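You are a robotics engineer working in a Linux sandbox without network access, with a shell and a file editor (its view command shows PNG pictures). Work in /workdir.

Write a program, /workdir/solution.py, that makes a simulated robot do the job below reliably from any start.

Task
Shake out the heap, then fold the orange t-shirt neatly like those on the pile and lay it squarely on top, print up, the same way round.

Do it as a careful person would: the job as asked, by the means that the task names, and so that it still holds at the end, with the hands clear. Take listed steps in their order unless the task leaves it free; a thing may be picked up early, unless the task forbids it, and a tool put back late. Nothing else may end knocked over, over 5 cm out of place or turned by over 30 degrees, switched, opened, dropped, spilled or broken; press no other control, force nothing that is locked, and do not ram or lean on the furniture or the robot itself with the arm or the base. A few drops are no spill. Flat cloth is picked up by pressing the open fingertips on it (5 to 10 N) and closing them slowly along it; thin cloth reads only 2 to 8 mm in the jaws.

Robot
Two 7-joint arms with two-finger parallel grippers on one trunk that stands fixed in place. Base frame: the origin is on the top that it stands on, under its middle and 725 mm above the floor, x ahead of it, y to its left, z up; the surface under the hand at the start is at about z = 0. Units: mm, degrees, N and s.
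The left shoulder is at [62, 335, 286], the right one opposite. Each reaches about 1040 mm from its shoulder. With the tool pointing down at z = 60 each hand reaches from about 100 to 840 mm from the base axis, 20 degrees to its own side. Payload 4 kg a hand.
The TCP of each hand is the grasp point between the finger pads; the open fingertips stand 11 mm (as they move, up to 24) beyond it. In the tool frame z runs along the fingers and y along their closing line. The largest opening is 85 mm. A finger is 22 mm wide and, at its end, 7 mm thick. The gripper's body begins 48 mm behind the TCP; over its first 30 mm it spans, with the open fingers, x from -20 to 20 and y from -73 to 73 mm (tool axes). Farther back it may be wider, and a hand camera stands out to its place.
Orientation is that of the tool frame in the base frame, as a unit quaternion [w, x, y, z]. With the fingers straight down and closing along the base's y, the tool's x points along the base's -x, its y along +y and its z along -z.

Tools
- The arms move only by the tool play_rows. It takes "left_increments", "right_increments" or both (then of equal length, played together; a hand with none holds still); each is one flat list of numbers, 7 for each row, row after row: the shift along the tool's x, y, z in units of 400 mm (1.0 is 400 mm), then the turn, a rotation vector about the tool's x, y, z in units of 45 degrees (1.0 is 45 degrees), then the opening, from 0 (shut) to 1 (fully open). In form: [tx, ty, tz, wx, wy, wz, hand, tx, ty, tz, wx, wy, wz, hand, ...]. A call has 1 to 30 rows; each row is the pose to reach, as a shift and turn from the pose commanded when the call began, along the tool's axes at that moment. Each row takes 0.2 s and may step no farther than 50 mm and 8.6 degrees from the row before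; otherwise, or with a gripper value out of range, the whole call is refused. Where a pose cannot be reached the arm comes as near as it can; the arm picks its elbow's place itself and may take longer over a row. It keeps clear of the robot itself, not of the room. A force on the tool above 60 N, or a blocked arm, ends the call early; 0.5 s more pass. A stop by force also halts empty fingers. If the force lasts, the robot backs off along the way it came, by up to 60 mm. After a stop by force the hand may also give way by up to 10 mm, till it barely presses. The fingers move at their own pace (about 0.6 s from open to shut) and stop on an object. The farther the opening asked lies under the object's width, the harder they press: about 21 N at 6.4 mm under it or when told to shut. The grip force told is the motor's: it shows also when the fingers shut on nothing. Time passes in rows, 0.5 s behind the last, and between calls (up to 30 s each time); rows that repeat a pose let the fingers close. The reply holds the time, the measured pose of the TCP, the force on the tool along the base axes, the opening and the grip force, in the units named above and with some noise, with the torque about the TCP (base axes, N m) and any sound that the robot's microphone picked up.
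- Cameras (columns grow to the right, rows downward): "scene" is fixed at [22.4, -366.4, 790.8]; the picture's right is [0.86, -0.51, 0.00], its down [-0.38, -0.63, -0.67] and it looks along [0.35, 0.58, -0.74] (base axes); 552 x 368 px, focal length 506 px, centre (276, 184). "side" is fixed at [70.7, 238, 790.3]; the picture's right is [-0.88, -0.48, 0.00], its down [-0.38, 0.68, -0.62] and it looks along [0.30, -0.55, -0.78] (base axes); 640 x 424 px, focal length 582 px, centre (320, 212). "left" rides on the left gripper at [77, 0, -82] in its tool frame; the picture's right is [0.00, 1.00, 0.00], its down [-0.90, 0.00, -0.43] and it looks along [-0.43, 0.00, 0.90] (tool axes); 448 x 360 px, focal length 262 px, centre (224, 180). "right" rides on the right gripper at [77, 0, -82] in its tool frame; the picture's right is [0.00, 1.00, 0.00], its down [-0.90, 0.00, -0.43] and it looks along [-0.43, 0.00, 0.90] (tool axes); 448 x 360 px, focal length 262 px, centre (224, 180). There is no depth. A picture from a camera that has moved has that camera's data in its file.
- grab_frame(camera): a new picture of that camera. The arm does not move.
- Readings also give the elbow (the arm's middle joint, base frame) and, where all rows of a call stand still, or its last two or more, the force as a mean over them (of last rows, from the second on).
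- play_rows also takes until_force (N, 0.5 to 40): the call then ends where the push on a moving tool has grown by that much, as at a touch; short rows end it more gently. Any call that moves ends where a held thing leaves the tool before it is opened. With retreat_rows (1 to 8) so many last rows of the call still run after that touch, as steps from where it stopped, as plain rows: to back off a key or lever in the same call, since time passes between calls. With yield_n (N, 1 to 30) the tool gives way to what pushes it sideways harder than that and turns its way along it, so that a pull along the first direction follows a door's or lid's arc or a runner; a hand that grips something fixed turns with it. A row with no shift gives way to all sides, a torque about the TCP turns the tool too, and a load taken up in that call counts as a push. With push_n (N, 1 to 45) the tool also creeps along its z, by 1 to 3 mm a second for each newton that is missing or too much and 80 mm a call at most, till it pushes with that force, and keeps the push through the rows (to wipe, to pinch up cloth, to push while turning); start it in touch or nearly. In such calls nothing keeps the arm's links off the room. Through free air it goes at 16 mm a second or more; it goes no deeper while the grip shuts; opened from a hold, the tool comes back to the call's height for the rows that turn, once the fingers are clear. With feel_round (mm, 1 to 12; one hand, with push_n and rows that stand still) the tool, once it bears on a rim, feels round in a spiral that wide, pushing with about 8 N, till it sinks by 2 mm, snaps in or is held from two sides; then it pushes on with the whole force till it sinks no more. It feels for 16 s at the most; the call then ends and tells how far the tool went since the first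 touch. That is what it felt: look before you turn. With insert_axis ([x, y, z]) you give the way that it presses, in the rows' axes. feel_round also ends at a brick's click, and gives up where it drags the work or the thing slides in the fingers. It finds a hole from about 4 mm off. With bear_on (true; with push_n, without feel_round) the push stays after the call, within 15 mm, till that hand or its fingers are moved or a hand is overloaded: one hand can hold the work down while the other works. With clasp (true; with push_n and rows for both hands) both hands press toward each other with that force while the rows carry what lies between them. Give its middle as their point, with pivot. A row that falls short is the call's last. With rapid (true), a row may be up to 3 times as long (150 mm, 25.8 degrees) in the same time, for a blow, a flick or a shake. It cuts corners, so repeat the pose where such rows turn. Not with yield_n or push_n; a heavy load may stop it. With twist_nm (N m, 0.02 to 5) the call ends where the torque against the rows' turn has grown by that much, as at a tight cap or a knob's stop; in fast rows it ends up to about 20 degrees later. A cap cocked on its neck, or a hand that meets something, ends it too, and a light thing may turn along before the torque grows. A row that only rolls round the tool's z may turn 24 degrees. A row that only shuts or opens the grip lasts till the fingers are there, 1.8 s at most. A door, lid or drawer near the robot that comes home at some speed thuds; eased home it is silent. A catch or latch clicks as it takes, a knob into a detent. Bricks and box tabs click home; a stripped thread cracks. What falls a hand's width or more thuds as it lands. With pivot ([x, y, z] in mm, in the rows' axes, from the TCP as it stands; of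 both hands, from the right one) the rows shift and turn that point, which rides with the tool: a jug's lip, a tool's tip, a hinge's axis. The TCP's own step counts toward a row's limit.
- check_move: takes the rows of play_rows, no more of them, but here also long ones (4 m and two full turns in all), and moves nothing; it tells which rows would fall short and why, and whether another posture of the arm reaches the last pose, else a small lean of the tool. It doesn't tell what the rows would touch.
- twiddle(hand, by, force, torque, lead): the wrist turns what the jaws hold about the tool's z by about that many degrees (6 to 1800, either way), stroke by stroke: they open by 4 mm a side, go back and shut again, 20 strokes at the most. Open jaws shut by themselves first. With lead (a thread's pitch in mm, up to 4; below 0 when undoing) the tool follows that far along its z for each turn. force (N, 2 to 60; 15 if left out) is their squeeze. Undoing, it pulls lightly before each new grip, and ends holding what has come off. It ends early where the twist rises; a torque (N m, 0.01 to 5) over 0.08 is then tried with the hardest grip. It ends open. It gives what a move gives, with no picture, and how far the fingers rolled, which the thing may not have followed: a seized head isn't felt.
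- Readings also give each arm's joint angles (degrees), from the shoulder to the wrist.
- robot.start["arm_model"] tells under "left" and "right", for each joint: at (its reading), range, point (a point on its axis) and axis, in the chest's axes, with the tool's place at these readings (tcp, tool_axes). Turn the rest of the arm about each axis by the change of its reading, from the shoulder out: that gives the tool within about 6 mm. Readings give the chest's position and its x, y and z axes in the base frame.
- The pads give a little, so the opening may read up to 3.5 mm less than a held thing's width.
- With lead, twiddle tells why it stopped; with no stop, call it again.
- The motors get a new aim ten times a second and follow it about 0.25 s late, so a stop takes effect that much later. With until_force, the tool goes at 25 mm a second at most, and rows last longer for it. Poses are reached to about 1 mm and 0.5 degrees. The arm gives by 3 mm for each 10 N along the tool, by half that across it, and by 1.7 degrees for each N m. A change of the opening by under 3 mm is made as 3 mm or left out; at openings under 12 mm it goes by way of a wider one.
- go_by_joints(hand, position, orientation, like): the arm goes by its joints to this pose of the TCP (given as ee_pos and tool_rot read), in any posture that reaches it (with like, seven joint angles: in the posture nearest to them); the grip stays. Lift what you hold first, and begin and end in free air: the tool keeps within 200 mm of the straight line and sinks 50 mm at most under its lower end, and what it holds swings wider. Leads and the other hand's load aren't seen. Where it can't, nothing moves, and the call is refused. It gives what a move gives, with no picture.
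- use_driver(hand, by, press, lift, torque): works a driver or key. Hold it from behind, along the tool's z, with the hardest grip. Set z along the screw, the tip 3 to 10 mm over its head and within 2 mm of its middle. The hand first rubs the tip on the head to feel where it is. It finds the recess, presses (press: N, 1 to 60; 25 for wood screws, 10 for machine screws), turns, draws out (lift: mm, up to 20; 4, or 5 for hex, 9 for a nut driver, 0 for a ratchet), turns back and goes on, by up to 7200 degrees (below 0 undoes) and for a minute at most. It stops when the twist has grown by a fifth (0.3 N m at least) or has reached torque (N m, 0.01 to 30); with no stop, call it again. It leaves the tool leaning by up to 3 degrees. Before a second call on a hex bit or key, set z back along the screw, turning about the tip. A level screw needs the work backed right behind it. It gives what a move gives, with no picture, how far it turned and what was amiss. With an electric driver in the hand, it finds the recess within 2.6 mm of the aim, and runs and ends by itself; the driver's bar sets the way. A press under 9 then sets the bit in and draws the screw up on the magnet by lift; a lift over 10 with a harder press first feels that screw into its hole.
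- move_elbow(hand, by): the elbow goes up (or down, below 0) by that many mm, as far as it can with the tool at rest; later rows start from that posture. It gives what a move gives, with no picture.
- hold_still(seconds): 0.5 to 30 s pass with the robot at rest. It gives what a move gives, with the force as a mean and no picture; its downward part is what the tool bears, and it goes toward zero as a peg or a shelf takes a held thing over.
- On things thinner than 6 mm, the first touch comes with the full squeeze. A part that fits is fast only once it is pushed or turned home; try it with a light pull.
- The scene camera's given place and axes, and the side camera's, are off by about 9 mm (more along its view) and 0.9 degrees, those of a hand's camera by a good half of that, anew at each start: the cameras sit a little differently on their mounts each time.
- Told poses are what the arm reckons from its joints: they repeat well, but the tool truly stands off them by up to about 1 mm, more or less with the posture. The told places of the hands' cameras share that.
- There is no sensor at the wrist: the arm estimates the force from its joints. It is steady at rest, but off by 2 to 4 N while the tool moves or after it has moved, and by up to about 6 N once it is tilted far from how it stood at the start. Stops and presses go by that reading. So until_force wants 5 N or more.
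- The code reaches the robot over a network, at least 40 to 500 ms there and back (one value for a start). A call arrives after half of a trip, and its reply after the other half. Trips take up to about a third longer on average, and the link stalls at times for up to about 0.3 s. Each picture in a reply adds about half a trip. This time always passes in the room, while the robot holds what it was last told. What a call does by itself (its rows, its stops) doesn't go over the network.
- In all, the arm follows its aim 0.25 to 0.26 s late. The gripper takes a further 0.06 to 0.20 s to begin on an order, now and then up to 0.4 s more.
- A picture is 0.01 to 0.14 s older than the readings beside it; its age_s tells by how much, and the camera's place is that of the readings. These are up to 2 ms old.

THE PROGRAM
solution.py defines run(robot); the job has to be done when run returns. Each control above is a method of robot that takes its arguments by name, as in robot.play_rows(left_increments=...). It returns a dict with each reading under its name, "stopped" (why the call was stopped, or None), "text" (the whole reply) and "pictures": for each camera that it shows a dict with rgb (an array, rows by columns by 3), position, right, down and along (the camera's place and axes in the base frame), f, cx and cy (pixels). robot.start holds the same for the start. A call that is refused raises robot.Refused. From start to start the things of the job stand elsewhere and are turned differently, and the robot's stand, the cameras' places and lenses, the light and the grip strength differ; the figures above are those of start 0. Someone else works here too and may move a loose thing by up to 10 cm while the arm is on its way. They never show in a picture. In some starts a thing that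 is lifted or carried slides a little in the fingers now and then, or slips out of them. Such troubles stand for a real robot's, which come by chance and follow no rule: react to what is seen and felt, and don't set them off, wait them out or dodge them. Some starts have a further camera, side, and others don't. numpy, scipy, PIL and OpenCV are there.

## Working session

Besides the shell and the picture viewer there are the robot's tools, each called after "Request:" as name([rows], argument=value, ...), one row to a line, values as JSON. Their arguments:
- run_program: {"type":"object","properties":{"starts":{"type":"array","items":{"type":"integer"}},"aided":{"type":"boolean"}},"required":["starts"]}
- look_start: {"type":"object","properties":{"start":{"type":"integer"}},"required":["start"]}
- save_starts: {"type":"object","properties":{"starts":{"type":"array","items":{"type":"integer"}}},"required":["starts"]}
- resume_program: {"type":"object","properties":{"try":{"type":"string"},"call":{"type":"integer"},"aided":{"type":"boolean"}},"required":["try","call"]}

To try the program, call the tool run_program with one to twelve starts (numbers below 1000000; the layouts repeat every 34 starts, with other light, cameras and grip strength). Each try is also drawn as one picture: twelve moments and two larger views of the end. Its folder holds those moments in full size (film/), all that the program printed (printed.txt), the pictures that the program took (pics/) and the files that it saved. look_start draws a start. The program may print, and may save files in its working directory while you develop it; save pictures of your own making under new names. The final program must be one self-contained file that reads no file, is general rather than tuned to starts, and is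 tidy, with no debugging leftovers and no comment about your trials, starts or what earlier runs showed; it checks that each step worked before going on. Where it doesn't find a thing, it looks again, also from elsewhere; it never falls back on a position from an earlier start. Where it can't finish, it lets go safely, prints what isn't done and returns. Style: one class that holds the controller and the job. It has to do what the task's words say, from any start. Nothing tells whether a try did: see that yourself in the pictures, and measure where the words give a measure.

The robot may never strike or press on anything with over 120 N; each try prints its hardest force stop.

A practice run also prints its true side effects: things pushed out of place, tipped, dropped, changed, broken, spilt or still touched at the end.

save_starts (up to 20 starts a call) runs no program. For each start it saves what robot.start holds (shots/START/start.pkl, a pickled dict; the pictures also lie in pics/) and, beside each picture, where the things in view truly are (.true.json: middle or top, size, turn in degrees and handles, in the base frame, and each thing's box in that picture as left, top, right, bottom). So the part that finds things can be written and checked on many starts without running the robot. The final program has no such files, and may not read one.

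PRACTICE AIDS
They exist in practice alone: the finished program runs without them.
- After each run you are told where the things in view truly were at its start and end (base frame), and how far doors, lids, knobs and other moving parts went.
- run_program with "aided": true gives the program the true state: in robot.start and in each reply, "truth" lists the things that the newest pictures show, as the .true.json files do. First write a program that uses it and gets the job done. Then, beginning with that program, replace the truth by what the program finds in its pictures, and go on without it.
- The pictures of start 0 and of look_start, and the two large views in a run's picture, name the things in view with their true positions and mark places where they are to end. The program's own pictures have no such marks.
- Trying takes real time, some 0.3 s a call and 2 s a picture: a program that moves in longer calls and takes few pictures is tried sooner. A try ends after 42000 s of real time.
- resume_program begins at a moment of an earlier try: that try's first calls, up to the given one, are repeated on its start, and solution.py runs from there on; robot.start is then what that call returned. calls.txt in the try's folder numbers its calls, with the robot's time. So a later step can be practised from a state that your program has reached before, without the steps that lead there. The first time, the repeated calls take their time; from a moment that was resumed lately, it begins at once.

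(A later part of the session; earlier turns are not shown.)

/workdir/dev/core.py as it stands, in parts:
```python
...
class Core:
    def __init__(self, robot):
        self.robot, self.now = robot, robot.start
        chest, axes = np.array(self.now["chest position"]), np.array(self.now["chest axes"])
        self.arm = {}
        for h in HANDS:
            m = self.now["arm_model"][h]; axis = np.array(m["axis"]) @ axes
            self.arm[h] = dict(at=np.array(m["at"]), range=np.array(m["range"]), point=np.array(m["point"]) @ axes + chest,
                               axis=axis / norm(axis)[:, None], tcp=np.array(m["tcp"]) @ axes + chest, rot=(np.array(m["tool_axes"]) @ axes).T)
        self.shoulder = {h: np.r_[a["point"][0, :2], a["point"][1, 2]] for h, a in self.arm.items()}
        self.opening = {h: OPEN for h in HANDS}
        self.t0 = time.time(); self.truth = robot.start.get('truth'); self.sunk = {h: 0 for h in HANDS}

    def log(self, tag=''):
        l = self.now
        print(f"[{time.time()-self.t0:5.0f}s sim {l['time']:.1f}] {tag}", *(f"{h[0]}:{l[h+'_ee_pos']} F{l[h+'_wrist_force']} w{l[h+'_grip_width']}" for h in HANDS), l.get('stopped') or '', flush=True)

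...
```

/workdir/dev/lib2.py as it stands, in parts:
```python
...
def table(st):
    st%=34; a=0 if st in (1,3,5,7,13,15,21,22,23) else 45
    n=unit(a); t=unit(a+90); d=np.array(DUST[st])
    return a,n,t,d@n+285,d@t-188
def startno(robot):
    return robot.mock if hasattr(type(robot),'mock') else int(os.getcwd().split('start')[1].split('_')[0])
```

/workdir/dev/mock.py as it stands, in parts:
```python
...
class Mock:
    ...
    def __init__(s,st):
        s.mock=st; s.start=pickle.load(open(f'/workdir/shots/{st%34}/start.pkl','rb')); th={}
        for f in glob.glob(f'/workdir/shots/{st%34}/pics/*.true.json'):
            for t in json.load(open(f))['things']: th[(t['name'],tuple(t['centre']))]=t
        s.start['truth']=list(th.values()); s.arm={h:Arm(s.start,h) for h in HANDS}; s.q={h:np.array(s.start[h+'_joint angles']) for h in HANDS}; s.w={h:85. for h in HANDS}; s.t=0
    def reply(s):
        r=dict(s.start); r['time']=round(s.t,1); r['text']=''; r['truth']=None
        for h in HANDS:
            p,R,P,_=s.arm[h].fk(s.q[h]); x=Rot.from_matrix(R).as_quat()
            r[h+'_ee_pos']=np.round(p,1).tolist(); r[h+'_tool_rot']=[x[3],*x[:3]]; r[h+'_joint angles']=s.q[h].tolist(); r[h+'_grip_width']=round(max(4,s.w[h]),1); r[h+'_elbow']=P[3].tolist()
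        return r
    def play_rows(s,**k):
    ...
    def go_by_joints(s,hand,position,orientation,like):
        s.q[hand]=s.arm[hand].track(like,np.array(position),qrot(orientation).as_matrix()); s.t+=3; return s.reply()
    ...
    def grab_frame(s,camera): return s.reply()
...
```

```bash
cd /workdir; cat > dev/core2.py <<'E'
import itertools, time, os
import numpy as np, cv2
from scipy.spatial.transform import Rotation as Rot

HANDS = ("left", "right")
OPEN = 85.0
UPPER, FORE, HAND = 421.0, 314.0, 309.5
CAMERA = np.array([77.0, 0.0, -82.0])
HAND_BALLS = np.array([
    [0, 0, -12, 14], [0, 42, -60, 22], [0, -42, -60, 22], [0, 0, -100, 42], [80, 0, -85, 28],
    [-45, 0, -125, 24], [48, 24, -175, 30], [48, -24, -175, 30], [0, 0, -170, 46], [0, 0, -240, 46],
    [0, 0, -310, 52]], float)
RADII = np.r_[HAND_BALLS[:, 3], 45, 45, 55, 50, 50]

def unit(a): return np.stack([np.cos(np.radians(a)), np.sin(np.radians(a))], -1)
def bearing(v): return np.degrees(np.arctan2(v[..., 1], v[..., 0]))
def wrap(a): return (a + 180) % 360 - 180
def left_of(v): return np.stack([-v[..., 1], v[..., 0]], -1)
def norm(v): return np.sqrt((v * v).sum(-1))
def over(x): return np.maximum(x, 0)
def acos(x): return np.degrees(np.arccos(np.clip(x, -1, 1)))
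def tip_reach(w): return np.sqrt(57 ** 2 - (w / 2 - 6) ** 2) - 32.7
def attitude(w):
    flat = w.reshape(-1, w.shape[-1]); o = np.zeros(len(flat))
    lean = Rot.from_rotvec(np.c_[-flat[:, 5], flat[:, 4], o], degrees=True)
    r = (lean * Rot.from_rotvec(np.c_[o, o, flat[:, 3]], degrees=True)).as_matrix() * [-1, 1, -1]
    return r.reshape(*w.shape[:-1], 3, 3)

class Core:
    def __init__(self, robot):
        self.robot, self.now = robot, robot.start
        chest, axes = np.array(self.now["chest position"]), np.array(self.now["chest axes"])
        self.arm = {}
        for h in HANDS:
            m = self.now["arm_model"][h]; axis = np.array(m["axis"]) @ axes; axis /= norm(axis)[:, None]
            self.arm[h] = dict(at=np.array(m["at"]), range=np.array(m["range"]), point=np.array(m["point"]) @ axes + chest,
                               axis=axis, cross=np.cross(np.eye(3), axis[:, None]), tcp=np.array(m["tcp"]) @ axes + chest, rot=(np.array(m["tool_axes"]) @ axes).T)
        self.shoulder = {h: np.r_[a["point"][0, :2], a["point"][1, 2]] for h, a in self.arm.items()}
        self.opening = {h: OPEN for h in HANDS}
        self.t0 = time.time(); self.truth = robot.start.get('truth'); self.sunk = {h: 0 for h in HANDS}

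    def log(self, tag=''):
        l = self.now
        print(f"[{time.time()-self.t0:5.0f}s sim {l['time']:.1f}] {tag}", *(f"{h[0]}:{l[h+'_ee_pos']} F{l[h+'_wrist_force']} w{l[h+'_grip_width']}" for h in HANDS), l.get('stopped') or '', flush=True)

    def position(self, h): return np.array(self.now[h + "_ee_pos"], float)
    def rotation(self, h): return Rot.from_quat(np.roll(self.now[h + "_tool_rot"], -1))
    def joints(self, h): return np.array(self.now[h + "_joint angles"], float)

    @staticmethod
    def as_pose(p, r, opening):
        up = -r[:, 2]; lean = unit(bearing(up)) * acos(up[2])
        x = Rot.from_rotvec([lean[1], -lean[0], 0], degrees=True).apply(-r[:, 0])
        return np.r_[p, bearing(x), lean, opening]

    def pose(self, h): return self.as_pose(self.position(h), self.rotation(h).as_matrix(), self.opening[h])

    def chain(self, h, q):
        a = self.arm[h]; r = np.broadcast_to(np.eye(3), q.shape[:-1] + (3, 3)); t = np.zeros(3); points, axes = [], []
        for point, axis, k, turn in zip(a["point"], a["axis"], a["cross"], np.moveaxis(np.radians(q - a["at"]), -1, 0)[..., None, None]):
            points.append(r @ point + t); axes.append(r @ axis)
            r = r @ (np.eye(3) + np.sin(turn) * k + (1 - np.cos(turn)) * (k @ k)); t = points[-1] - r @ point
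        return r @ a["tcp"] + t, r @ a["rot"], np.stack(points, -2), np.stack(axes, -2)

    def follow(self, h, q, place, goal):
        for _ in range(2):
            p, r, points, axes = self.chain(h, q)
            error = np.concatenate([(place - p) / 1000, np.cross(r, goal, axis=-2).sum(-1) / 2], -1)
            jac = np.concatenate([np.cross(axes, (p[..., None, :] - points) / 1000), axes], -1)
            step = jac @ np.linalg.solve(np.swapaxes(jac, -1, -2) @ jac + 1e-4 * np.eye(6), error[..., None])
            q = q + np.clip(np.degrees(step[..., 0]), -30, 30)
        return q

    def solve(self, h, w):
        """joint angles for these poses with the elbow up"""
        goal = attitude(w); v = w[..., :3] - HAND * goal[..., 2] - self.shoulder[h]; d = np.clip(norm(v), 200, 730)
        q = np.zeros(w.shape[:-1] + (7,))
        q[..., 0] = -bearing(v)
        q[..., 1] = acos(v[..., 2] / norm(v)) - acos((UPPER ** 2 + d ** 2 - FORE ** 2) / (2 * UPPER * d))
        q[..., 3] = 180 - acos((UPPER ** 2 + FORE ** 2 - d ** 2) / (2 * UPPER * FORE))
        m = np.swapaxes(self.chain(h, q)[1], -1, -2) @ goal
        q[..., 4] = SIGN5 * np.degrees(np.arctan2(S * m[..., 1, 2], S * m[..., 0, 2]))
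        q[..., 5] = acos(m[..., 2, 2])
        q[..., 6] = SIGN7 * np.degrees(np.arctan2(S * m[..., 2, 1], -S * m[..., 2, 0]))
        return self.follow(h, q, w[..., :3], goal)
SIGN5=SIGN7=S=1
E
python3 - <<'E'
import sys; sys.path.insert(0,'/workdir/dev')
from core2 import *
from mock import Mock
import scipy; print(scipy.__version__)
for st in (0,4,23):
  b=Core(Mock(st))
  for h in HANDS:
    p,r,P,A=b.chain(h,np.zeros(7)); print(h,np.round(A@r,2).tolist(),np.round(p))
E
```

```text
1.16.1
left [[-0.0, -0.0, -1.0], [0.0, -1.0, 0.0], [-0.0, 0.0, 1.0], [0.0, -1.0, 0.0], [-0.0, 0.0, 1.0], [0.0, -1.0, 0.0], [-0.0, -0.0, 1.0]] [  60.  329. 1330.]
right [[-0.0, -0.0, 1.0], [0.0, -1.0, -0.0], [0.0, 0.0, -1.0], [0.0, -1.0, -0.0], [-0.0, -0.0, -1.0], [0.0, -1.0, 0.0], [-0.0, -0.0, -1.0]] [  60. -329. 1330.]
left [[-0.0, 0.0, -1.0], [0.0, -1.0, -0.0], [0.0, -0.0, 1.0], [0.0, -1.0, 0.0], [-0.0, -0.0, 1.0], [0.0, -1.0, 0.0], [0.0, 0.0, 1.0]] [  60.  329. 1330.]
right [[0.0, 0.0, 1.0], [0.0, -1.0, 0.0], [-0.0, 0.0, -1.0], [0.0, -1.0, 0.0], [-0.0, -0.0, -1.0], [0.0, -1.0, 0.0], [0.0, 0.0, -1.0]] [  60. -329. 1331.]
left [[0.0, -0.0, -1.0], [-0.0, -1.0, 0.0], [0.0, 0.0, 1.0], [-0.0, -1.0, 0.0], [0.0, 0.0, 1.0], [0.0, -1.0, 0.0], [-0.0, -0.0, 1.0]] [  60.  329. 1330.]
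right [[-0.0, -0.0, 1.0], [0.0, -1.0, -0.0], [-0.0, 0.0, -1.0], [0.0, -1.0, -0.0], [0.0, -0.0, -1.0], [0.0, -1.0, -0.0], [0.0, 0.0, -1.0]] [  60. -328. 1330.]
```

```bash
cd /workdir; python3 - <<'E'
s=open('dev/core2.py').read()
s=s[:s.index("        q[..., 0] = -bearing(v)")]
s+='''        q[..., 0] = -SIDE[h] * bearing(v)
        q[..., 1] = acos(v[..., 2] / norm(v)) - acos((UPPER ** 2 + d ** 2 - FORE ** 2) / (2 * UPPER * d))
        q[..., 3] = 180 - acos((UPPER ** 2 + FORE ** 2 - d ** 2) / (2 * UPPER * FORE))
        m = np.swapaxes(self.chain(h, q)[1], -1, -2) @ goal
        q[..., 4] = SIDE[h] * bearing(-m[..., :2, 2])
        q[..., 5] = acos(m[..., 2, 2])
        q[..., 6] = -SIDE[h] * bearing(m[..., 2, :2])
        return self.follow(h, q, w[..., :3], goal)

    def track(self, h, q, ways):
        """joint angles along ways (..., poses, 7), as the arm's controller would take them from q"""
        goals, out = attitude(ways), []
        for k in range(ways.shape[-2]):
            q = self.follow(h, q, ways[..., k, :3], goals[..., k, :, :]); out.append(q)
        return np.stack(out, -2)

    def balls(self, h, q):
        p, r, points, _ = self.chain(h, q); elbow, wrist = points[..., 3, :], points[..., 5, :]
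        hand = p[..., None, :] + HAND_BALLS[:, :3] @ np.swapaxes(r, -1, -2)
        links = [wrist + (elbow - wrist) * t for t in (1 / 3, 2 / 3, 1)] + [elbow + (self.shoulder[h] - elbow) * t for t in (1 / 3, 2 / 3)]
        return np.concatenate([hand, np.stack(links, -2)], -2)

    def room(self, h, b):
        d = self.wall - b[..., :2] @ self.toward; x, y, z = b[..., 0], b[..., 1], b[..., 2]
        sill = np.sqrt(over(d - 62) ** 2 + over(np.abs(z - 185) - 20) ** 2 + over(self.end + 705 - b[..., :2] @ left_of(self.toward)) ** 2)
        foot = np.sqrt(over(np.abs(x + 25) - 65) ** 2 + y ** 2 + over(z - 100) ** 2) - 32
        mast = np.hypot(np.hypot(x + 0.3 * over(z - 110), y), over(z - 900)) - 22
        gap = np.minimum.reduce([d, sill, foot, mast]) - RADII
        for side, s in self.shoulder.items():
            n = len(HAND_BALLS) if side == h else len(RADII)
            gap[..., :n] = np.minimum(gap[..., :n], np.hypot(norm(b[..., :n, :2] - s[:2]), over(z[..., :n] - s[2])) - 55 - RADII[:n])
        gap[..., 1:] = np.minimum(gap[..., 1:], z[..., 1:] - RADII[1:] + 10)
        return gap.min(-1)

    @staticmethod
    def apart(a, b):
        square = (a * a).sum(-1)[..., :, None] + (b * b).sum(-1)[..., None, :] - 2 * a @ np.swapaxes(b, -1, -2)
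        return (np.sqrt(over(square)) - RADII[:, None] - RADII).min((-1, -2))

    def ease(self, h, q):
        """the least margin of these postures, in mm of clearance or their worth in joint travel"""
        low, high = self.arm[h]["range"].T; b = self.balls(h, q)
        joint = np.minimum(q - low, high - q).min(-1)
        return np.minimum.reduce([3 * joint, 2 * (q[..., 3] - 14), 2 * (np.abs(q[..., 5]) - 8), self.room(h, b)]), b

    def choose(self, options, bias=None):
        """options: hand -> (choices, poses, 7); gives the best choice for each hand and its shortfall of margin"""
        scored = {}
        for h, w in options.items():
            fine = self.between(w, 110, 25)
            q = self.track(h, self.solve(h, w[:, 0]), fine); ease, b = self.ease(h, q)
            miss = norm(self.chain(h, q)[0] - fine[..., :3]).max(1)
            hard = over(SAFE - ease.min(1)) + over(miss - 3) + over(np.abs(np.diff(q, axis=1)).max((1, 2), initial=0) - 45)
            soft = 0.05 * norm(w[..., 4:6]).mean(1) + 0.02 * over(60 - ease.min(1)) + (0 if bias is None else bias[h])
            keep = np.argsort(hard + soft)[:70]
            scored[h] = (w[keep], hard[keep], soft[keep], b[keep])
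        if len(scored) == 1:
            (h, (w, hard, _, _)), = scored.items()
            return {h: w[0]}, hard[0]
        (wl, hl, sl, bl), (wr, hr, sr, br) = (scored[h] for h in HANDS)
        n = max(bl.shape[1], br.shape[1]); bl, br = (b[:, np.linspace(0, b.shape[1] - 1, n).round().astype(int)] for b in (bl, br))
        alone = (hl + sl)[:, None] + hr + sr; order = np.argsort(alone, axis=None); best = (np.inf,)
        for chunk in np.array_split(order, len(order) // 150 + 1):
            i, j = np.unravel_index(chunk, alone.shape)
            if alone[i[0], j[0]] >= best[0]:
                break
            clash = over(SAFE - self.apart(bl[i], br[j]).min(-1)); k = (alone[i, j] + clash).argmin()
            best = min(best, (alone[i[k], j[k]] + clash[k], i[k], j[k], clash[k]))
        _, i, j, clash = best
        return {"left": wl[i], "right": wr[j]}, hl[i] + hr[j] + clash

    @staticmethod
    def between(ways, step, turn):
        """ways (..., poses, 7) with poses put in, so that all move together in steps no longer than these"""
        d = np.diff(ways, axis=-2); lean = norm(d[..., 4:6]); yaw = np.abs(d[..., 3])
        need = np.maximum(norm(d[..., :3]) / step, (np.hypot(yaw, lean) + 0.3 * np.minimum(yaw, lean)) / turn)
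        counts = np.ceil(need.reshape(-1, d.shape[-2]).max(0)).clip(1).astype(int) if d.size else []
        return np.stack([ways[..., 0, :]] + [ways[..., k, :] + d[..., k, :] * (i + 1) / n for k, n in enumerate(counts) for i in range(n)], -2)

    def rows(self, ways, step=42, turn=7.5, unwind=True):
        full = []
        for h, way in ways.items():
            way = np.array([self.pose(h), *way])
            if unwind: way[0, 3] = way[1, 3] + wrap(way[0, 3] - way[1, 3])
            full.append(way)
        return dict(zip(ways, self.between(np.array(full), step, turn)[:, 1:]))

    def margin(self, tracks, rest=None):
        """the least margin while the arms go through these joint angles; an arm with none stands at rest"""
        rest = rest or {h: self.joints(h) for h in HANDS}
        found = {h: self.ease(h, tracks.get(h, rest[h])) for h in HANDS}
        gaps = [found[h][0] for h in tracks] + [self.apart(found["left"][1], found["right"][1])]
        self.why = [(h, round(float(g.min()))) for h, g in zip(list(tracks) + ['apart'], gaps)]
        return min(np.min(g - np.minimum(g[0] - SAFE, 0) * np.linspace(1, 0, len(g))) for g in gaps)

    def play(self, rows, **options):
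        for i in range(0, len(next(iter(rows.values()))), 30):
            args = {}
            for h, w in rows.items():
                w, back = w[i:i + 30], self.rotation(h).inv()
                shift = back.apply(w[:, :3] - self.position(h)) - [0, 0, self.sunk[h]]; self.sunk[h] = 0
                turn = (back * Rot.from_matrix(attitude(w))).as_rotvec(degrees=True)
                args[h + "_increments"] = np.c_[shift / 400, turn / 45, np.clip(w[:, 6] / OPEN, 0, 1)].ravel().tolist()
                self.opening[h] = w[-1, 6]
            self.now = self.robot.play_rows(**args, **options)
            if self.now['stopped'] or 'out of reach' in self.now['text']:
                print('   NOTE', [l for l in self.now['text'].split('\\n') if 'stopped' in l or 'reach' in l or 'leant' in l])
            if self.now["stopped"]:
                return False
        return True

    def move(self, ways, step=42, turn=7.5, **options):
        rows = self.rows(ways, step, turn)
        if self.margin({h: self.track(h, self.joints(h), w) for h, w in rows.items()}) < 8: print('   !!! tight', self.why)
        return self.play(rows, **options)

    def straight(self, h, w):
        """the way to this pose, turning as its posture asks, and whether it ends in that posture"""
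        start, q, goal = self.pose(h), self.joints(h), self.solve(h, w)
        ways = np.array([[start, w]] * 3); ways[:, 0, 3] = w[3] + wrap(start[3] - w[3]) + np.array([-360, 0, 360])
        ways = ways[np.abs(ways[:, 0, 3] - w[3]) < 300]
        miss = np.abs(self.track(h, q, self.between(ways, 60, 12))[:, -1] - goal).max(1)
        return ways[miss.argmin()], miss.min()

    def travel(self, goals, slack=14):
        """empty hands through free air, ending with the elbows up"""
        ways = {h: self.straight(h, w) for h, w in goals.items()}
        if all(miss < slack for _, miss in ways.values()):
            rows = dict(zip(ways, self.between(np.array([way for way, _ in ways.values()]), 44, 7.5)[:, 1:]))
            if self.margin({h: self.track(h, self.joints(h), w) for h, w in rows.items()}) > 12:
                return self.play(rows)
        ends = {h: self.solve(h, w) for h, w in goals.items()}
        routes = [[(h, ends[h]) for h in order] for order in itertools.permutations(goals)]
        best = max(routes, key=self.route_margin)
        rng = np.random.default_rng(0)
        for attempt in range(400):
            if self.route_margin(best) > 14:
                break
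            route = list(routes[rng.integers(len(routes))])
            for h in rng.permutation(list(goals))[:1 + attempt // 60 % 2]:
                lift, bend = rng.uniform(-12, 25), rng.uniform(70, 115)
                via = (self.joints(h) + ends[h]) / 2
                via[:6] = ends[h][0] + rng.uniform(-70, 50), lift, 0, bend, 0, min(180 - lift - bend, 100)
                route.insert(rng.integers([leg[0] for leg in route].index(h) + 1), (str(h), via))
            best = max(best, route, key=self.route_margin)
        print('   route', [h for h, _ in best], round(self.route_margin(best)), '!!!' * int(self.route_margin(best) < 5))
        for h, q in best:
            p, r, _, _ = self.chain(h, q); w = goals[h] if q is ends[h] else self.as_pose(p, r, self.opening[h])
            way, miss = self.straight(h, w); rows = self.between(way, 44, 7.5)[1:]
            if miss < slack and self.margin({h: self.track(h, self.joints(h), rows)}) > 12:
                self.play({h: rows})
            else:
                self.now = self.robot.go_by_joints(hand=h, position=w[:3].tolist(), orientation=np.roll(Rot.from_matrix(attitude(w)).as_quat(), 1).tolist(), like=q.tolist())
                if np.abs(self.joints(h) - q).max() > 8: print('   swung off', h, np.round(q), np.round(self.joints(h)))

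    def route_margin(self, route):
        rest, least = {h: self.joints(h) for h in HANDS}, np.inf
        for h, q in route:
            track = np.linspace(rest[h], q, 16); p = self.chain(h, track)[0]
            stray = norm(p - np.linspace(p[0], p[-1], 16)).max(); sink = min(p[0, 2], p[-1, 2]) - p[:, 2].min()
            least = min(least, self.margin({h: track}, rest), 200 - stray, 55 - sink, p[:, 2].min() - 75); rest[h] = q
        return least

    def view(self, h, target, height, yaws=range(0, 360, 15), leans=(0, 12, 25)):
        """poses whose camera sees the target in the free part of its picture"""
        w = np.array([np.r_[0, 0, 0, yaw, unit(yaw) * lean, OPEN] for yaw in yaws for lean in leans])
        r = attitude(w); ray = r @ [-0.22, 0, 0.975]
        w[:, :3] = target + ray * height / ray[:, 2:] - r @ CAMERA
        return w[:, None]

    def snap(self, *cams):
        out = []
        for c in cams:
            r = self.robot.grab_frame(camera=c); out.append(r['pictures'][c])
            if r.get('truth') and any(t['name'] == 'orange t-shirt' for t in r['truth']): self.truth = r['truth']
        return out
    def shirt(self):
        t = [t for t in (self.truth or []) if t['name'] == 'orange t-shirt'][0]
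        print('   truth', {k: t[k] for k in ('own_corners', 'neck', 'lies_open', 'top_z')}); return t
'''
s=s.replace('OPEN = 85.0','SIDE = {"left": 1, "right": -1}\nOPEN = 85.0\nSAFE = 22.0')
open('dev/core2.py','w').write(s)
E
cat > solution.py <<'E'
import sys, os
sys.path.insert(0,'/workdir/dev')
from core2 import *
from lib2 import table, startno
#        stage2 inset endlean half carry
V={4:('a',25,35,'hem','collar'),38:('a',35,0,'hem','fold'),72:('b',25,35,'hem','collar'),106:('b',35,35,'hem','fold'),
   6:('b',25,0,'collar','collar'),40:('b',25,35,'collar','fold'),74:('a1',35,35,'collar','collar'),108:('b',35,0,'hem','collar'),
   17:('a',25,35,'collar','fold'),51:('b',18,35,'hem1','collar'),85:('b',18,35,'hem','fold'),119:('b',35,35,'collar','collar')}
def cand(path,closing,pitches=range(-40,41,10),vary=(-20,0,20)):
    path=np.array(path,float); x=left_of(closing); f=np.linspace(0,1,len(path))
    g=np.array([(fl,p,dp) for fl in (0,180) for p in pitches for dp in vary],float)
    w=np.zeros((len(g),len(path),7)); w[...,:3]=path[:,:3]; w[...,3]=bearing(x)+g[:,:1]; w[...,6]=path[:,4]
    w[...,4:6]=(g[:,1:2]+g[:,2:3]*f)[...,None]*x+path[:,3,None]*closing
    return w
def above(w,dz=110): 
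    u=w[:,:1].copy(); u[...,2]+=dz; return np.concatenate([u,w],1)
def leave(w):
    u=w[:,-1:].copy(); u[...,:3]-=attitude(u)[...,2]*35; u[...,6]=26; v=u.copy(); v[...,2]+=80; return np.concatenate([w,u,v],1)
def run(robot):
    st=startno(robot); a,n,t,wd,re=table(st); b=Core(robot); b.toward,b.wall,b.end=n,wd,re
    stage2,M,endlean,half,carry=V[st]; print(V[st]); mock=hasattr(type(robot),'mock')
    pile=max([x for x in robot.start['truth'] if x['name'].startswith('folded')],key=lambda x:x['centre'][2])
    def pinch(ws,slide,push=7):
        b.travel({h:w[0] for h,w in ws.items()})
        low={h:np.r_[w[1,:2],w[1,2]-20,w[1,3:]] for h,w in ws.items()}
        low={h:np.r_[w[:3]-attitude(w)[:,2]*tip_reach(w[6])+[0,0,3+7*np.sin(np.radians(norm(w[4:6])))],w[3:]] for h,w in low.items()}
        b.move({h:[w+np.r_[0,0,70,0,0,0,0],w+np.r_[0,0,30,0,0,0,0],w+np.r_[0,0,12,0,0,0,0],w] for h,w in low.items()}); b.log('low')
        rows={}
        for h in ws:
            w=b.pose(h); g=w[6]
            rows[h]=np.array([w,w,w]+[np.r_[w[:2]+slide[h]*f,w[2:6],g*(1-f) if g*(1-f)>12 else 0] for f in (.2,.4,.6,.8,1,1,1)])
        b.play(rows,push_n=push); b.log('shut')
        for h in ws: b.sunk[h]=3
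    def release(ws):
        b.move({h:[np.r_[w[-3,:6],26],w[-2],w[-1]] for h,w in ws.items()}); b.log('let go')
    def look(c,z=0,height=500):
        op={h:b.view(h,np.r_[c+[0,SIDE[h]*150],z],height) for h in HANDS}
        g,cost=b.choose(op,{h:.03*np.abs(b.solve(h,op[h][:,0])-b.joints(h)).max(1) for h in HANDS})
        b.travel({h:w[0] for h,w in g.items()},slack=45); b.snap('left','right','scene'); b.log('looked'); return b.shirt()
    def aloft(h,first,points,turn):
        out=[]
        for w in first:
            for lean in (0,15,30,45,60):
              for side in (-15,0,15):
                way=list(w)
                for p in points:
                    u=unit(bearing(p[:2]-b.shoulder[h][:2])); f=np.clip((p[2]-100)/350,0,1)
                    way.append(np.r_[p,w[0,3]+turn,-u*lean*f+left_of(u)*side,0])
                out.append(way)
        return leave(np.array(out))
    def fold(spots,f,lift,zs,zend,m,opening=None,el=None):
        opening=opening or m+10; op=[]; e0=endlean if el is None else el
        for p,q in spots:
            R=norm(q-p)/2; ops=[]; bias=[]
            for el in sorted({e0,e0/2,0,-15}):
                path=[(*(p-f*(opening/2+3)),zs+20,0,opening)]
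                for u in np.linspace(0,1,9)[1:]:
                    s=(1-np.cos(np.pi*u))/2*.5+u*.5
                    path.append((*(p+(q-p)*s),24+zs+(zend-zs)*u+lift*R*np.sin(np.pi*u)**.8*(u<1),el*np.clip(2*u-.8,0,1),0))
                path[-1]=(*(q+f*24*np.sin(np.radians(el))),zend+24*np.cos(np.radians(el))+3,el,0)
                ops.append(leave(above(cand(path,f)))); bias+=[.15*abs(el-e0)]*len(ops[-1])
            op.append(np.concatenate(ops))
        ch=[b.choose(dict(zip(hs,op)),{h:np.array(bias) for h in hs}) for hs in (HANDS,HANDS[::-1])]
        w,c=min(ch,key=lambda x:x[1]); print('   fold cost',round(c),{h:(round(x[1,4:6]@left_of(f)),round(x[-3,4:6]@left_of(f)),round(x[-3,4:6]@f)) for h,x in w.items()})
        if len(w)==1: park(HANDS['left' in w])
        pinch(w,{h:f*opening/2 for h in w})
        b.move({h:x[2:6] for h,x in w.items()},step=32); b.log('half way'); b.snap('scene')
        b.move({h:x[6:-2] for h,x in w.items()},step=32); b.log('folded'); release(w)
    def park(h):
        op=np.array([[np.r_[(340,220) if h=='left' else (330,-480),330,y,0,0,85.]] for y in range(0,360,20)])
        g,_=b.choose({h:op},{h:.03*np.abs(b.solve(h,op[:,0])-b.joints(h)).max(1)}); b.travel({h:g[h][0]},slack=45)
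    # ---- cuffs
    sh=b.shirt(); c=np.array(sh['centre'][:2]); ax=unit(bearing(np.array(sh['own_corners'][2][:2])-c)); ay=left_of(ax)
    G={'right':c+ax*117+ay*7,'left':c-ax*102-ay*13}
    e=e0=unit(225); s=s0=-left_of(e); O=O0=np.array([385,-90.])-220*e; sg=SIDE
    F=lambda x,y:O+s*x+e*y
    w,cost=b.choose({h:aloft(h,above(cand([(*G[h],24,0,42),(*G[h],140,0,0)],ay,range(-20,21,10),(0,))),[np.r_[F(sg[h]*x,y),z] for x,y,z in [(215,150,440),(230,10,400),(230,20,340),(230,180,185),(230,345,32)]],wrap(bearing(-s)-bearing(ax))) for h in HANDS}); print('cuffs',round(cost))
    pinch(w,{h:np.zeros(2) for h in HANDS})
    b.move({h:w[h][2:4] for h in HANDS}); b.log('up')
    b.move({h:[w[h][3]+np.r_[s*sg[h]*60,0,0,0,0,0]] for h in HANDS},step=10,until_force=5); b.log('taut')
    half_span=norm(b.position('left')-b.position('right'))/2-10; print('half span',half_span)
    if mock: half_span=230
    P={h:np.r_[F(sg[h]*(half_span-8),150),b.pose(h)[2:]] for h in HANDS}
    b.play({h:np.array([P[h]+np.r_[e*d,z,0,0,0,0] for d,z in [(0,0),(45,20),(45,20),(-45,-20),(-45,-20),(45,20),(45,20),(-45,-20),(-45,-20),(0,0)]]) for h in HANDS},rapid=True); b.log('shaken')
    for h in HANDS: w[h][4:,:2]+=s*sg[h]*(half_span-230)
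    b.move({h:w[h][4:-2] for h in HANDS},step=36); b.log('laid'); release(w)
    def frame(sh):
        if mock: return O,e,s,{1:F(235,322),-1:F(-235,322)},F(0,220)
        oc=np.array(sh['own_corners'])[:,:2]; o=oc[:2].mean(0); ss=unit(bearing(oc[0]-oc[1])); ss*=np.sign(ss@s)
        ee=left_of(ss); ee*=np.sign(ee@e)
        return o,ee,ss,{int(np.sign((p-o)@ss)):p for p in oc[2:]},np.array(sh['neck'][:2])
    O,e,s,cuffs,neck=frame(look(F(0,200)))
    yn=(neck-O)@e; xn=(neck-O)@s; print('neck at',xn,yn)
    if stage2=='a':
        fold([(F(xn+k*105,yn+52),F(k*105,392)) for k in (1,-1)],e,.8,7,4,0,opening=28,el=20)
    elif stage2=='a1':
        fold([(F(xn+62,yn+18),F(62,415))],e,.8,7,4,0,opening=28,el=20)
    else:
        first={h:above(cand([(*F(sg[h]*140,8),24,0,36)],e,range(-20,21,10),(0,))) for h in HANDS}; turn=wrap(bearing(e0)-bearing(e)); e1=e; O,e,s=O0,e0,s0
        w,cost=b.choose({h:aloft(h,first[h],[np.r_[F(sg[h]*140,y),z] for y,z in [(120,200),(300,490),(440,480),(425,430),(230,230),(20,30)]],turn) for h in HANDS}); print('hem',round(cost))
        pinch(w,{h:e1*18 for h in HANDS})
        b.move({h:w[h][2:4] for h in HANDS}); b.log('hem up'); b.snap('scene')
        b.move({h:w[h][4:-2] for h in HANDS},step=36); b.log('hem laid'); release(w)
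    O,e,s,cuffs,neck=frame(look(F(0,220)))
    for side in (-1,1):
        tip=cuffs.get(side,F(side*235,322)); hem=F(side*(159-M),22); sl=tip+s*side*(12-M)
        fold([(hem,F(side*(182-159+M),22)),(sl,F(side*(182-247+M),322))],-s*side,.7,4,8 if side<0 else 12,M)
        sh=look(F(0,220))
    if not mock: O=np.array(sh['own_corners'])[:2,:2].mean(0); e=unit(bearing(np.array(sh['neck'][:2])-O)); s=left_of(e)*np.sign(left_of(e)@s)
    if half[:3]=='hem':
        fold([(F(k*70,M),F(k*70,415-M)) for k in ((1,-1) if half=='hem' else (0,))],e,.7,8,22,M); C=F(0,325); collar=e; flip=True
    else:
        fold([(F(k*72,425-M),F(k*72,M-5)) for k in (1,-1)],-e,.7,10,22,M); C=F(0,95); collar=-e; flip=False
    look(C,20,400)
    d=collar if carry=='collar' else -collar; depth=45 if carry=='collar' else 40; edge=100 if carry=='collar' else 115
    inner=C+d*(edge-depth); opening=depth+18
    psi=pile['yaw']+90; pc=np.array(pile['centre'][:2]); pd=unit(psi) if carry=='collar' else -unit(psi); L=115+edge-depth
    turn=wrap(bearing(pd)-bearing(-d if flip else d))
    far=pc-pd*115
    op=above(cand([(*(inner+d*(opening/2+3)),32,0,opening),(*(inner-d*L*.4),24+L*.75,0,0),(*(inner-d*L*.8),24+L+70,0,0)],d,(-20,-10,0,10,20),(0,))); full=[]; bias=[]
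    for o in op:
      for tn in (turn,turn-360*np.sign(turn)):
        y=o[0][3]+tn
        for el in sorted({endlean,endlean/2,0,-20}):
          for p in (-20,0,20):
            full.append(list(o)+[np.r_[xy,z,y,pd*r+left_of(pd)*p,0] for xy,z,r in ((far-pd*15,48+24+L+50,0),(far,48+24+L-5,0),(far+pd*L*.5,48+26+L*.5,el*.5),(far+pd*(L+24*np.sin(np.radians(el))),48+14+24*np.cos(np.radians(el)),el))]); bias.append(.15*abs(el-endlean)+.1*abs(p)+.01*abs(tn))
    park('left')
    w,cost=b.choose({'right':leave(np.array(full))},{'right':np.array(bias)}); print('carry',round(cost),np.round(w['right'][[1,-3]]).tolist())
    pinch(w,{'right':-d*opening/2},push=8)
    b.move({'right':w['right'][2:4]},step=32); b.log('lifted'); b.snap('scene'); b.shirt()
    b.move({'right':w['right'][3:-2]},step=32); b.log('on pile'); release(w)
    g,cost=b.choose({'right':b.view('right',np.r_[pc,60],380)}); b.travel({'right':g['right'][0]},slack=60); b.snap('right','scene'); b.shirt()
    b.log('end')
E
time python3 dev/mock.py 4 2>&1 | grep -v -e truth | cut -c1-110
```

```text
=== start 4
('a', 25, 35, 'hem', 'collar')
cuffs 0
   route ['right', 'left'] 30 
[    0s sim 9.6] low l:[369.0, -125.0, 29.3] F[0.0, 0.0, 0.0] w42.0 r:[580.9, -183.9, 29.3] F[0.0, 0.0, 0.0] w
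[    0s sim 12.3] shut l:[369.0, -125.0, 29.3] F[0.0, 0.0, 0.0] w4 r:[580.9, -183.9, 29.3] F[0.0, 0.0, 0.0] w4
[    0s sim 15.6] up l:[282.5, 111.5, 443.0] F[0.0, 0.0, 0.0] w4 r:[586.5, -192.5, 443.0] F[0.0, 0.0, 0.0] w4 
[    0s sim 17.7] taut l:[240.0, 153.9, 440.0] F[0.0, 0.0, 0.0] w4 r:[629.0, -235.0, 440.0] F[0.0, 0.0, 0.0] w
half span 265.02918481499376
[    0s sim 20.4] shaken l:[277.6, 116.5, 440.0] F[0.0, 0.0, 0.0] w4 r:[591.4, -197.4, 440.0] F[0.0, 0.0, 0.0]
[    0s sim 25.3] laid l:[133.9, -15.7, 32.0] F[0.0, 0.0, 0.0] w4 r:[459.3, -341.1, 32.0] F[0.0, 0.0, 0.0] w4 
[    0s sim 26.8] let go l:[134.0, -15.8, 147.0] F[0.0, 0.0, 0.0] w26.0 r:[459.2, -341.0, 147.0] F[0.0, 0.0, 0
[    1s sim 29.9] looked l:[424.5, 99.5, 418.0] F[0.0, 0.0, 0.0] w85.0 r:[408.5, -260.4, 418.0] F[0.0, 0.0, 0.
neck at -8.758409212121127e-15 220.0
   fold cost 0 {'left': (10, -10, 20), 'right': (10, 30, 20)}
[    1s sim 34.7] low l:[288.9, -43.5, 34.5] F[0.0, 0.0, 0.0] w28.0 r:[437.4, -191.9, 34.6] F[0.0, 0.0, 0.0] w
[    1s sim 37.4] shut l:[279.0, -53.4, 34.5] F[0.0, 0.0, 0.0] w4 r:[427.5, -201.8, 34.6] F[0.0, 0.0, 0.0] w4 
[    1s sim 38.9] half way l:[231.9, -95.3, 80.5] F[0.0, 0.0, 0.0] w4 r:[380.4, -243.9, 80.4] F[0.0, 0.0, 0.0]
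[    1s sim 40.4] folded l:[183.4, -143.1, 29.6] F[0.0, 0.0, 0.0] w4 r:[331.8, -291.6, 29.6] F[0.0, 0.0, 0.0] 
[    1s sim 41.9] let go l:[170.6, -147.4, 141.9] F[0.0, 0.0, 0.0] w26.0 r:[335.9, -311.9, 137.8] F[0.0, 0.0, 
[    1s sim 44.6] looked l:[403.0, 28.9, 418.0] F[0.0, 0.0, 0.0] w85.0 r:[410.3, -265.3, 418.0] F[0.0, 0.0, 0.
   fold cost 0 {'left': (0, 0, 18), 'right': (0, 0, 35)}
   route ['left', 'right'] 31 
[    1s sim 52.1] low l:[634.2, -59.3, 30.1] F[0.0, 0.0, 0.0] w35.0 r:[484.4, -333.6, 30.1] F[0.0, 0.0, 0.0] w
[    1s sim 54.8] shut l:[621.8, -46.9, 30.1] F[0.0, 0.0, 0.0] w4 r:[472.0, -321.2, 30.1] F[0.0, 0.0, 0.0] w4 
[    1s sim 57.1] half way l:[589.4, -14.3, 63.1] F[0.0, 0.0, 0.0] w4 r:[377.2, -226.5, 124.7] F[0.0, 0.0, 0.0
[    1s sim 59.4] folded l:[553.8, 21.1, 33.9] F[0.0, 0.0, 0.0] w4 r:[274.9, -124.1, 30.7] F[0.0, 0.0, 0.0] w4
[    1s sim 60.9] let go l:[546.4, 28.6, 147.3] F[0.0, 0.0, 0.0] w26.0 r:[260.7, -109.9, 139.3] F[0.0, 0.0, 0.
[    2s sim 63.2] looked l:[385.0, 95.9, 418.0] F[0.0, 0.0, 0.0] w85.0 r:[416.0, -222.1, 418.0] F[0.0, 0.0, 0.
   fold cost 0 {'left': (-10, -30, 35), 'right': (10, -10, 35)}
   route ['right', 'right', 'left'] 31 
[    2s sim 71.5] low l:[412.9, 156.4, 31.0] F[0.0, 0.0, 0.0] w35.0 r:[144.3, 12.2, 31.0] F[0.0, 0.0, 0.0] w35
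[    2s sim 74.2] shut l:[425.3, 144.0, 31.0] F[0.0, 0.0, 0.0] w4 r:[156.6, -0.2, 31.0] F[0.0, 0.0, 0.0] w4 
[    2s sim 76.5] half way l:[460.2, 114.0, 65.0] F[0.0, 0.0, 0.0] w4 r:[248.9, -97.4, 126.7] F[0.0, 0.0, 0.0]
[    2s sim 78.8] folded l:[500.8, 74.2, 34.7] F[0.0, 0.0, 0.0] w4 r:[350.9, -200.2, 34.6] F[0.0, 0.0, 0.0] w4
[    2s sim 80.3] let go l:[502.8, 49.1, 138.9] F[0.0, 0.0, 0.0] w26.0 r:[361.0, -218.3, 142.9] F[0.0, 0.0, 0.
[    2s sim 83.2] looked l:[385.0, 24.1, 418.0] F[0.0, 0.0, 0.0] w85.0 r:[394.3, -205.4, 418.0] F[0.0, 0.0, 0.
   fold cost 0 {'left': (0, 0, 18), 'right': (20, 40, 35)}
   route ['left', 'right'] 21 
[    2s sim 90.7] low l:[487.9, 111.9, 34.1] F[0.0, 0.0, 0.0] w35.0 r:[592.5, 7.3, 35.1] F[0.0, 0.0, 0.0] w35.
[    2s sim 93.4] shut l:[475.5, 99.5, 34.1] F[0.0, 0.0, 0.0] w4 r:[580.1, -5.1, 35.1] F[0.0, 0.0, 0.0] w4 
[    2s sim 95.9] half way l:[344.3, -31.7, 169.8] F[0.0, 0.0, 0.0] w4 r:[444.0, -131.4, 169.6] F[0.0, 0.0, 0.
[    2s sim 98.4] folded l:[210.2, -165.8, 47.9] F[0.0, 0.0, 0.0] w4 r:[304.6, -269.4, 44.7] F[0.0, 0.0, 0.0] 
[    2s sim 99.9] let go l:[202.8, -173.2, 161.2] F[0.0, 0.0, 0.0] w26.0 r:[306.4, -297.4, 145.6] F[0.0, 0.0, 
[    2s sim 102.6] looked l:[320.1, -23.7, 338.0] F[0.0, 0.0, 0.0] w85.0 r:[323.6, -317.7, 338.0] F[0.0, 0.0, 
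carry 9 [[247.0, -228.0, 32.0, 135.0, 14.0, -14.0, 63.0], [524.0, -518.0, 82.0, 105.0, 34.0, 9.0, 0.0]]
   route ['right'] 32 
[    3s sim 109.0] low l:[340.0, 220.0, 330.0] F[0.0, 0.0, 0.0] w85.0 r:[251.9, -232.0, 34.6] F[0.0, 0.0, 0.0]
[    3s sim 111.7] shut l:[340.0, 220.0, 330.0] F[0.0, 0.0, 0.0] w85.0 r:[274.1, -209.7, 34.6] F[0.0, 0.0, 0.0
[    3s sim 114.4] lifted l:[340.0, 220.0, 330.0] F[0.0, 0.0, 0.0] w85.0 r:[368.8, -107.7, 266.8] F[0.0, 0.0, 
[    3s sim 120.3] on pile l:[340.0, 220.0, 330.0] F[0.0, 0.0, 0.0] w85.0 r:[524.4, -518.2, 81.6] F[0.0, 0.0, 
[    3s sim 121.8] let go l:[340.0, 220.0, 330.0] F[0.0, 0.0, 0.0] w85.0 r:[543.8, -513.0, 190.4] F[0.0, 0.0, 
[    3s sim 125.9] end l:[340.0, 220.0, 330.0] F[0.0, 0.0, 0.0] w85.0 r:[449.3, -536.0, 358.0] F[0.0, 0.0, 0.0
real	0m3.620s
user	0m3.218s
sys	0m0.282s
```

```bash
cd /workdir; (python3 dev/mock.py 38 72 106 6 40 74 2>&1 > /tmp/a.txt & python3 dev/mock.py 108 17 51 85 119 > /tmp/b.txt 2>&1; wait); cat /tmp/a.txt /tmp/b.txt | grep -E '===|!!!|Error|cost [1-9]|carry [1-9]|hem [1-9]|cuffs [1-9]|swung' | cut -c1-120
```

```text
=== start 38
=== start 72
hem 18
   route ['left', 'right'] 4 !!!
carry 9 [[247.0, -228.0, 32.0, 135.0, 14.0, -14.0, 63.0], [524.0, -518.0, 82.0, 105.0, 34.0, 9.0, 0.0]]
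=== start 106
hem 18
   route ['left', 'right'] 4 !!!
=== start 6
hem 18
   route ['left', 'right'] 4 !!!
=== start 40
hem 18
   route ['left', 'right'] 4 !!!
=== start 74
=== start 108
hem 18
   route ['left', 'right'] 4 !!!
carry 9 [[247.0, -228.0, 32.0, 135.0, 14.0, -14.0, 63.0], [590.0, -503.0, 86.0, 134.0, 0.0, 0.0, 0.0]]
=== start 17
=== start 51
hem 18
   route ['left', 'right'] 4 !!!
carry 9 [[247.0, -228.0, 32.0, 135.0, 14.0, -14.0, 63.0], [477.0, -460.0, 82.0, 158.0, 13.0, 32.0, 0.0]]
=== start 85
hem 18
   route ['left', 'right'] 4 !!!
=== start 119
hem 18
   route ['left', 'right'] 4 !!!
```

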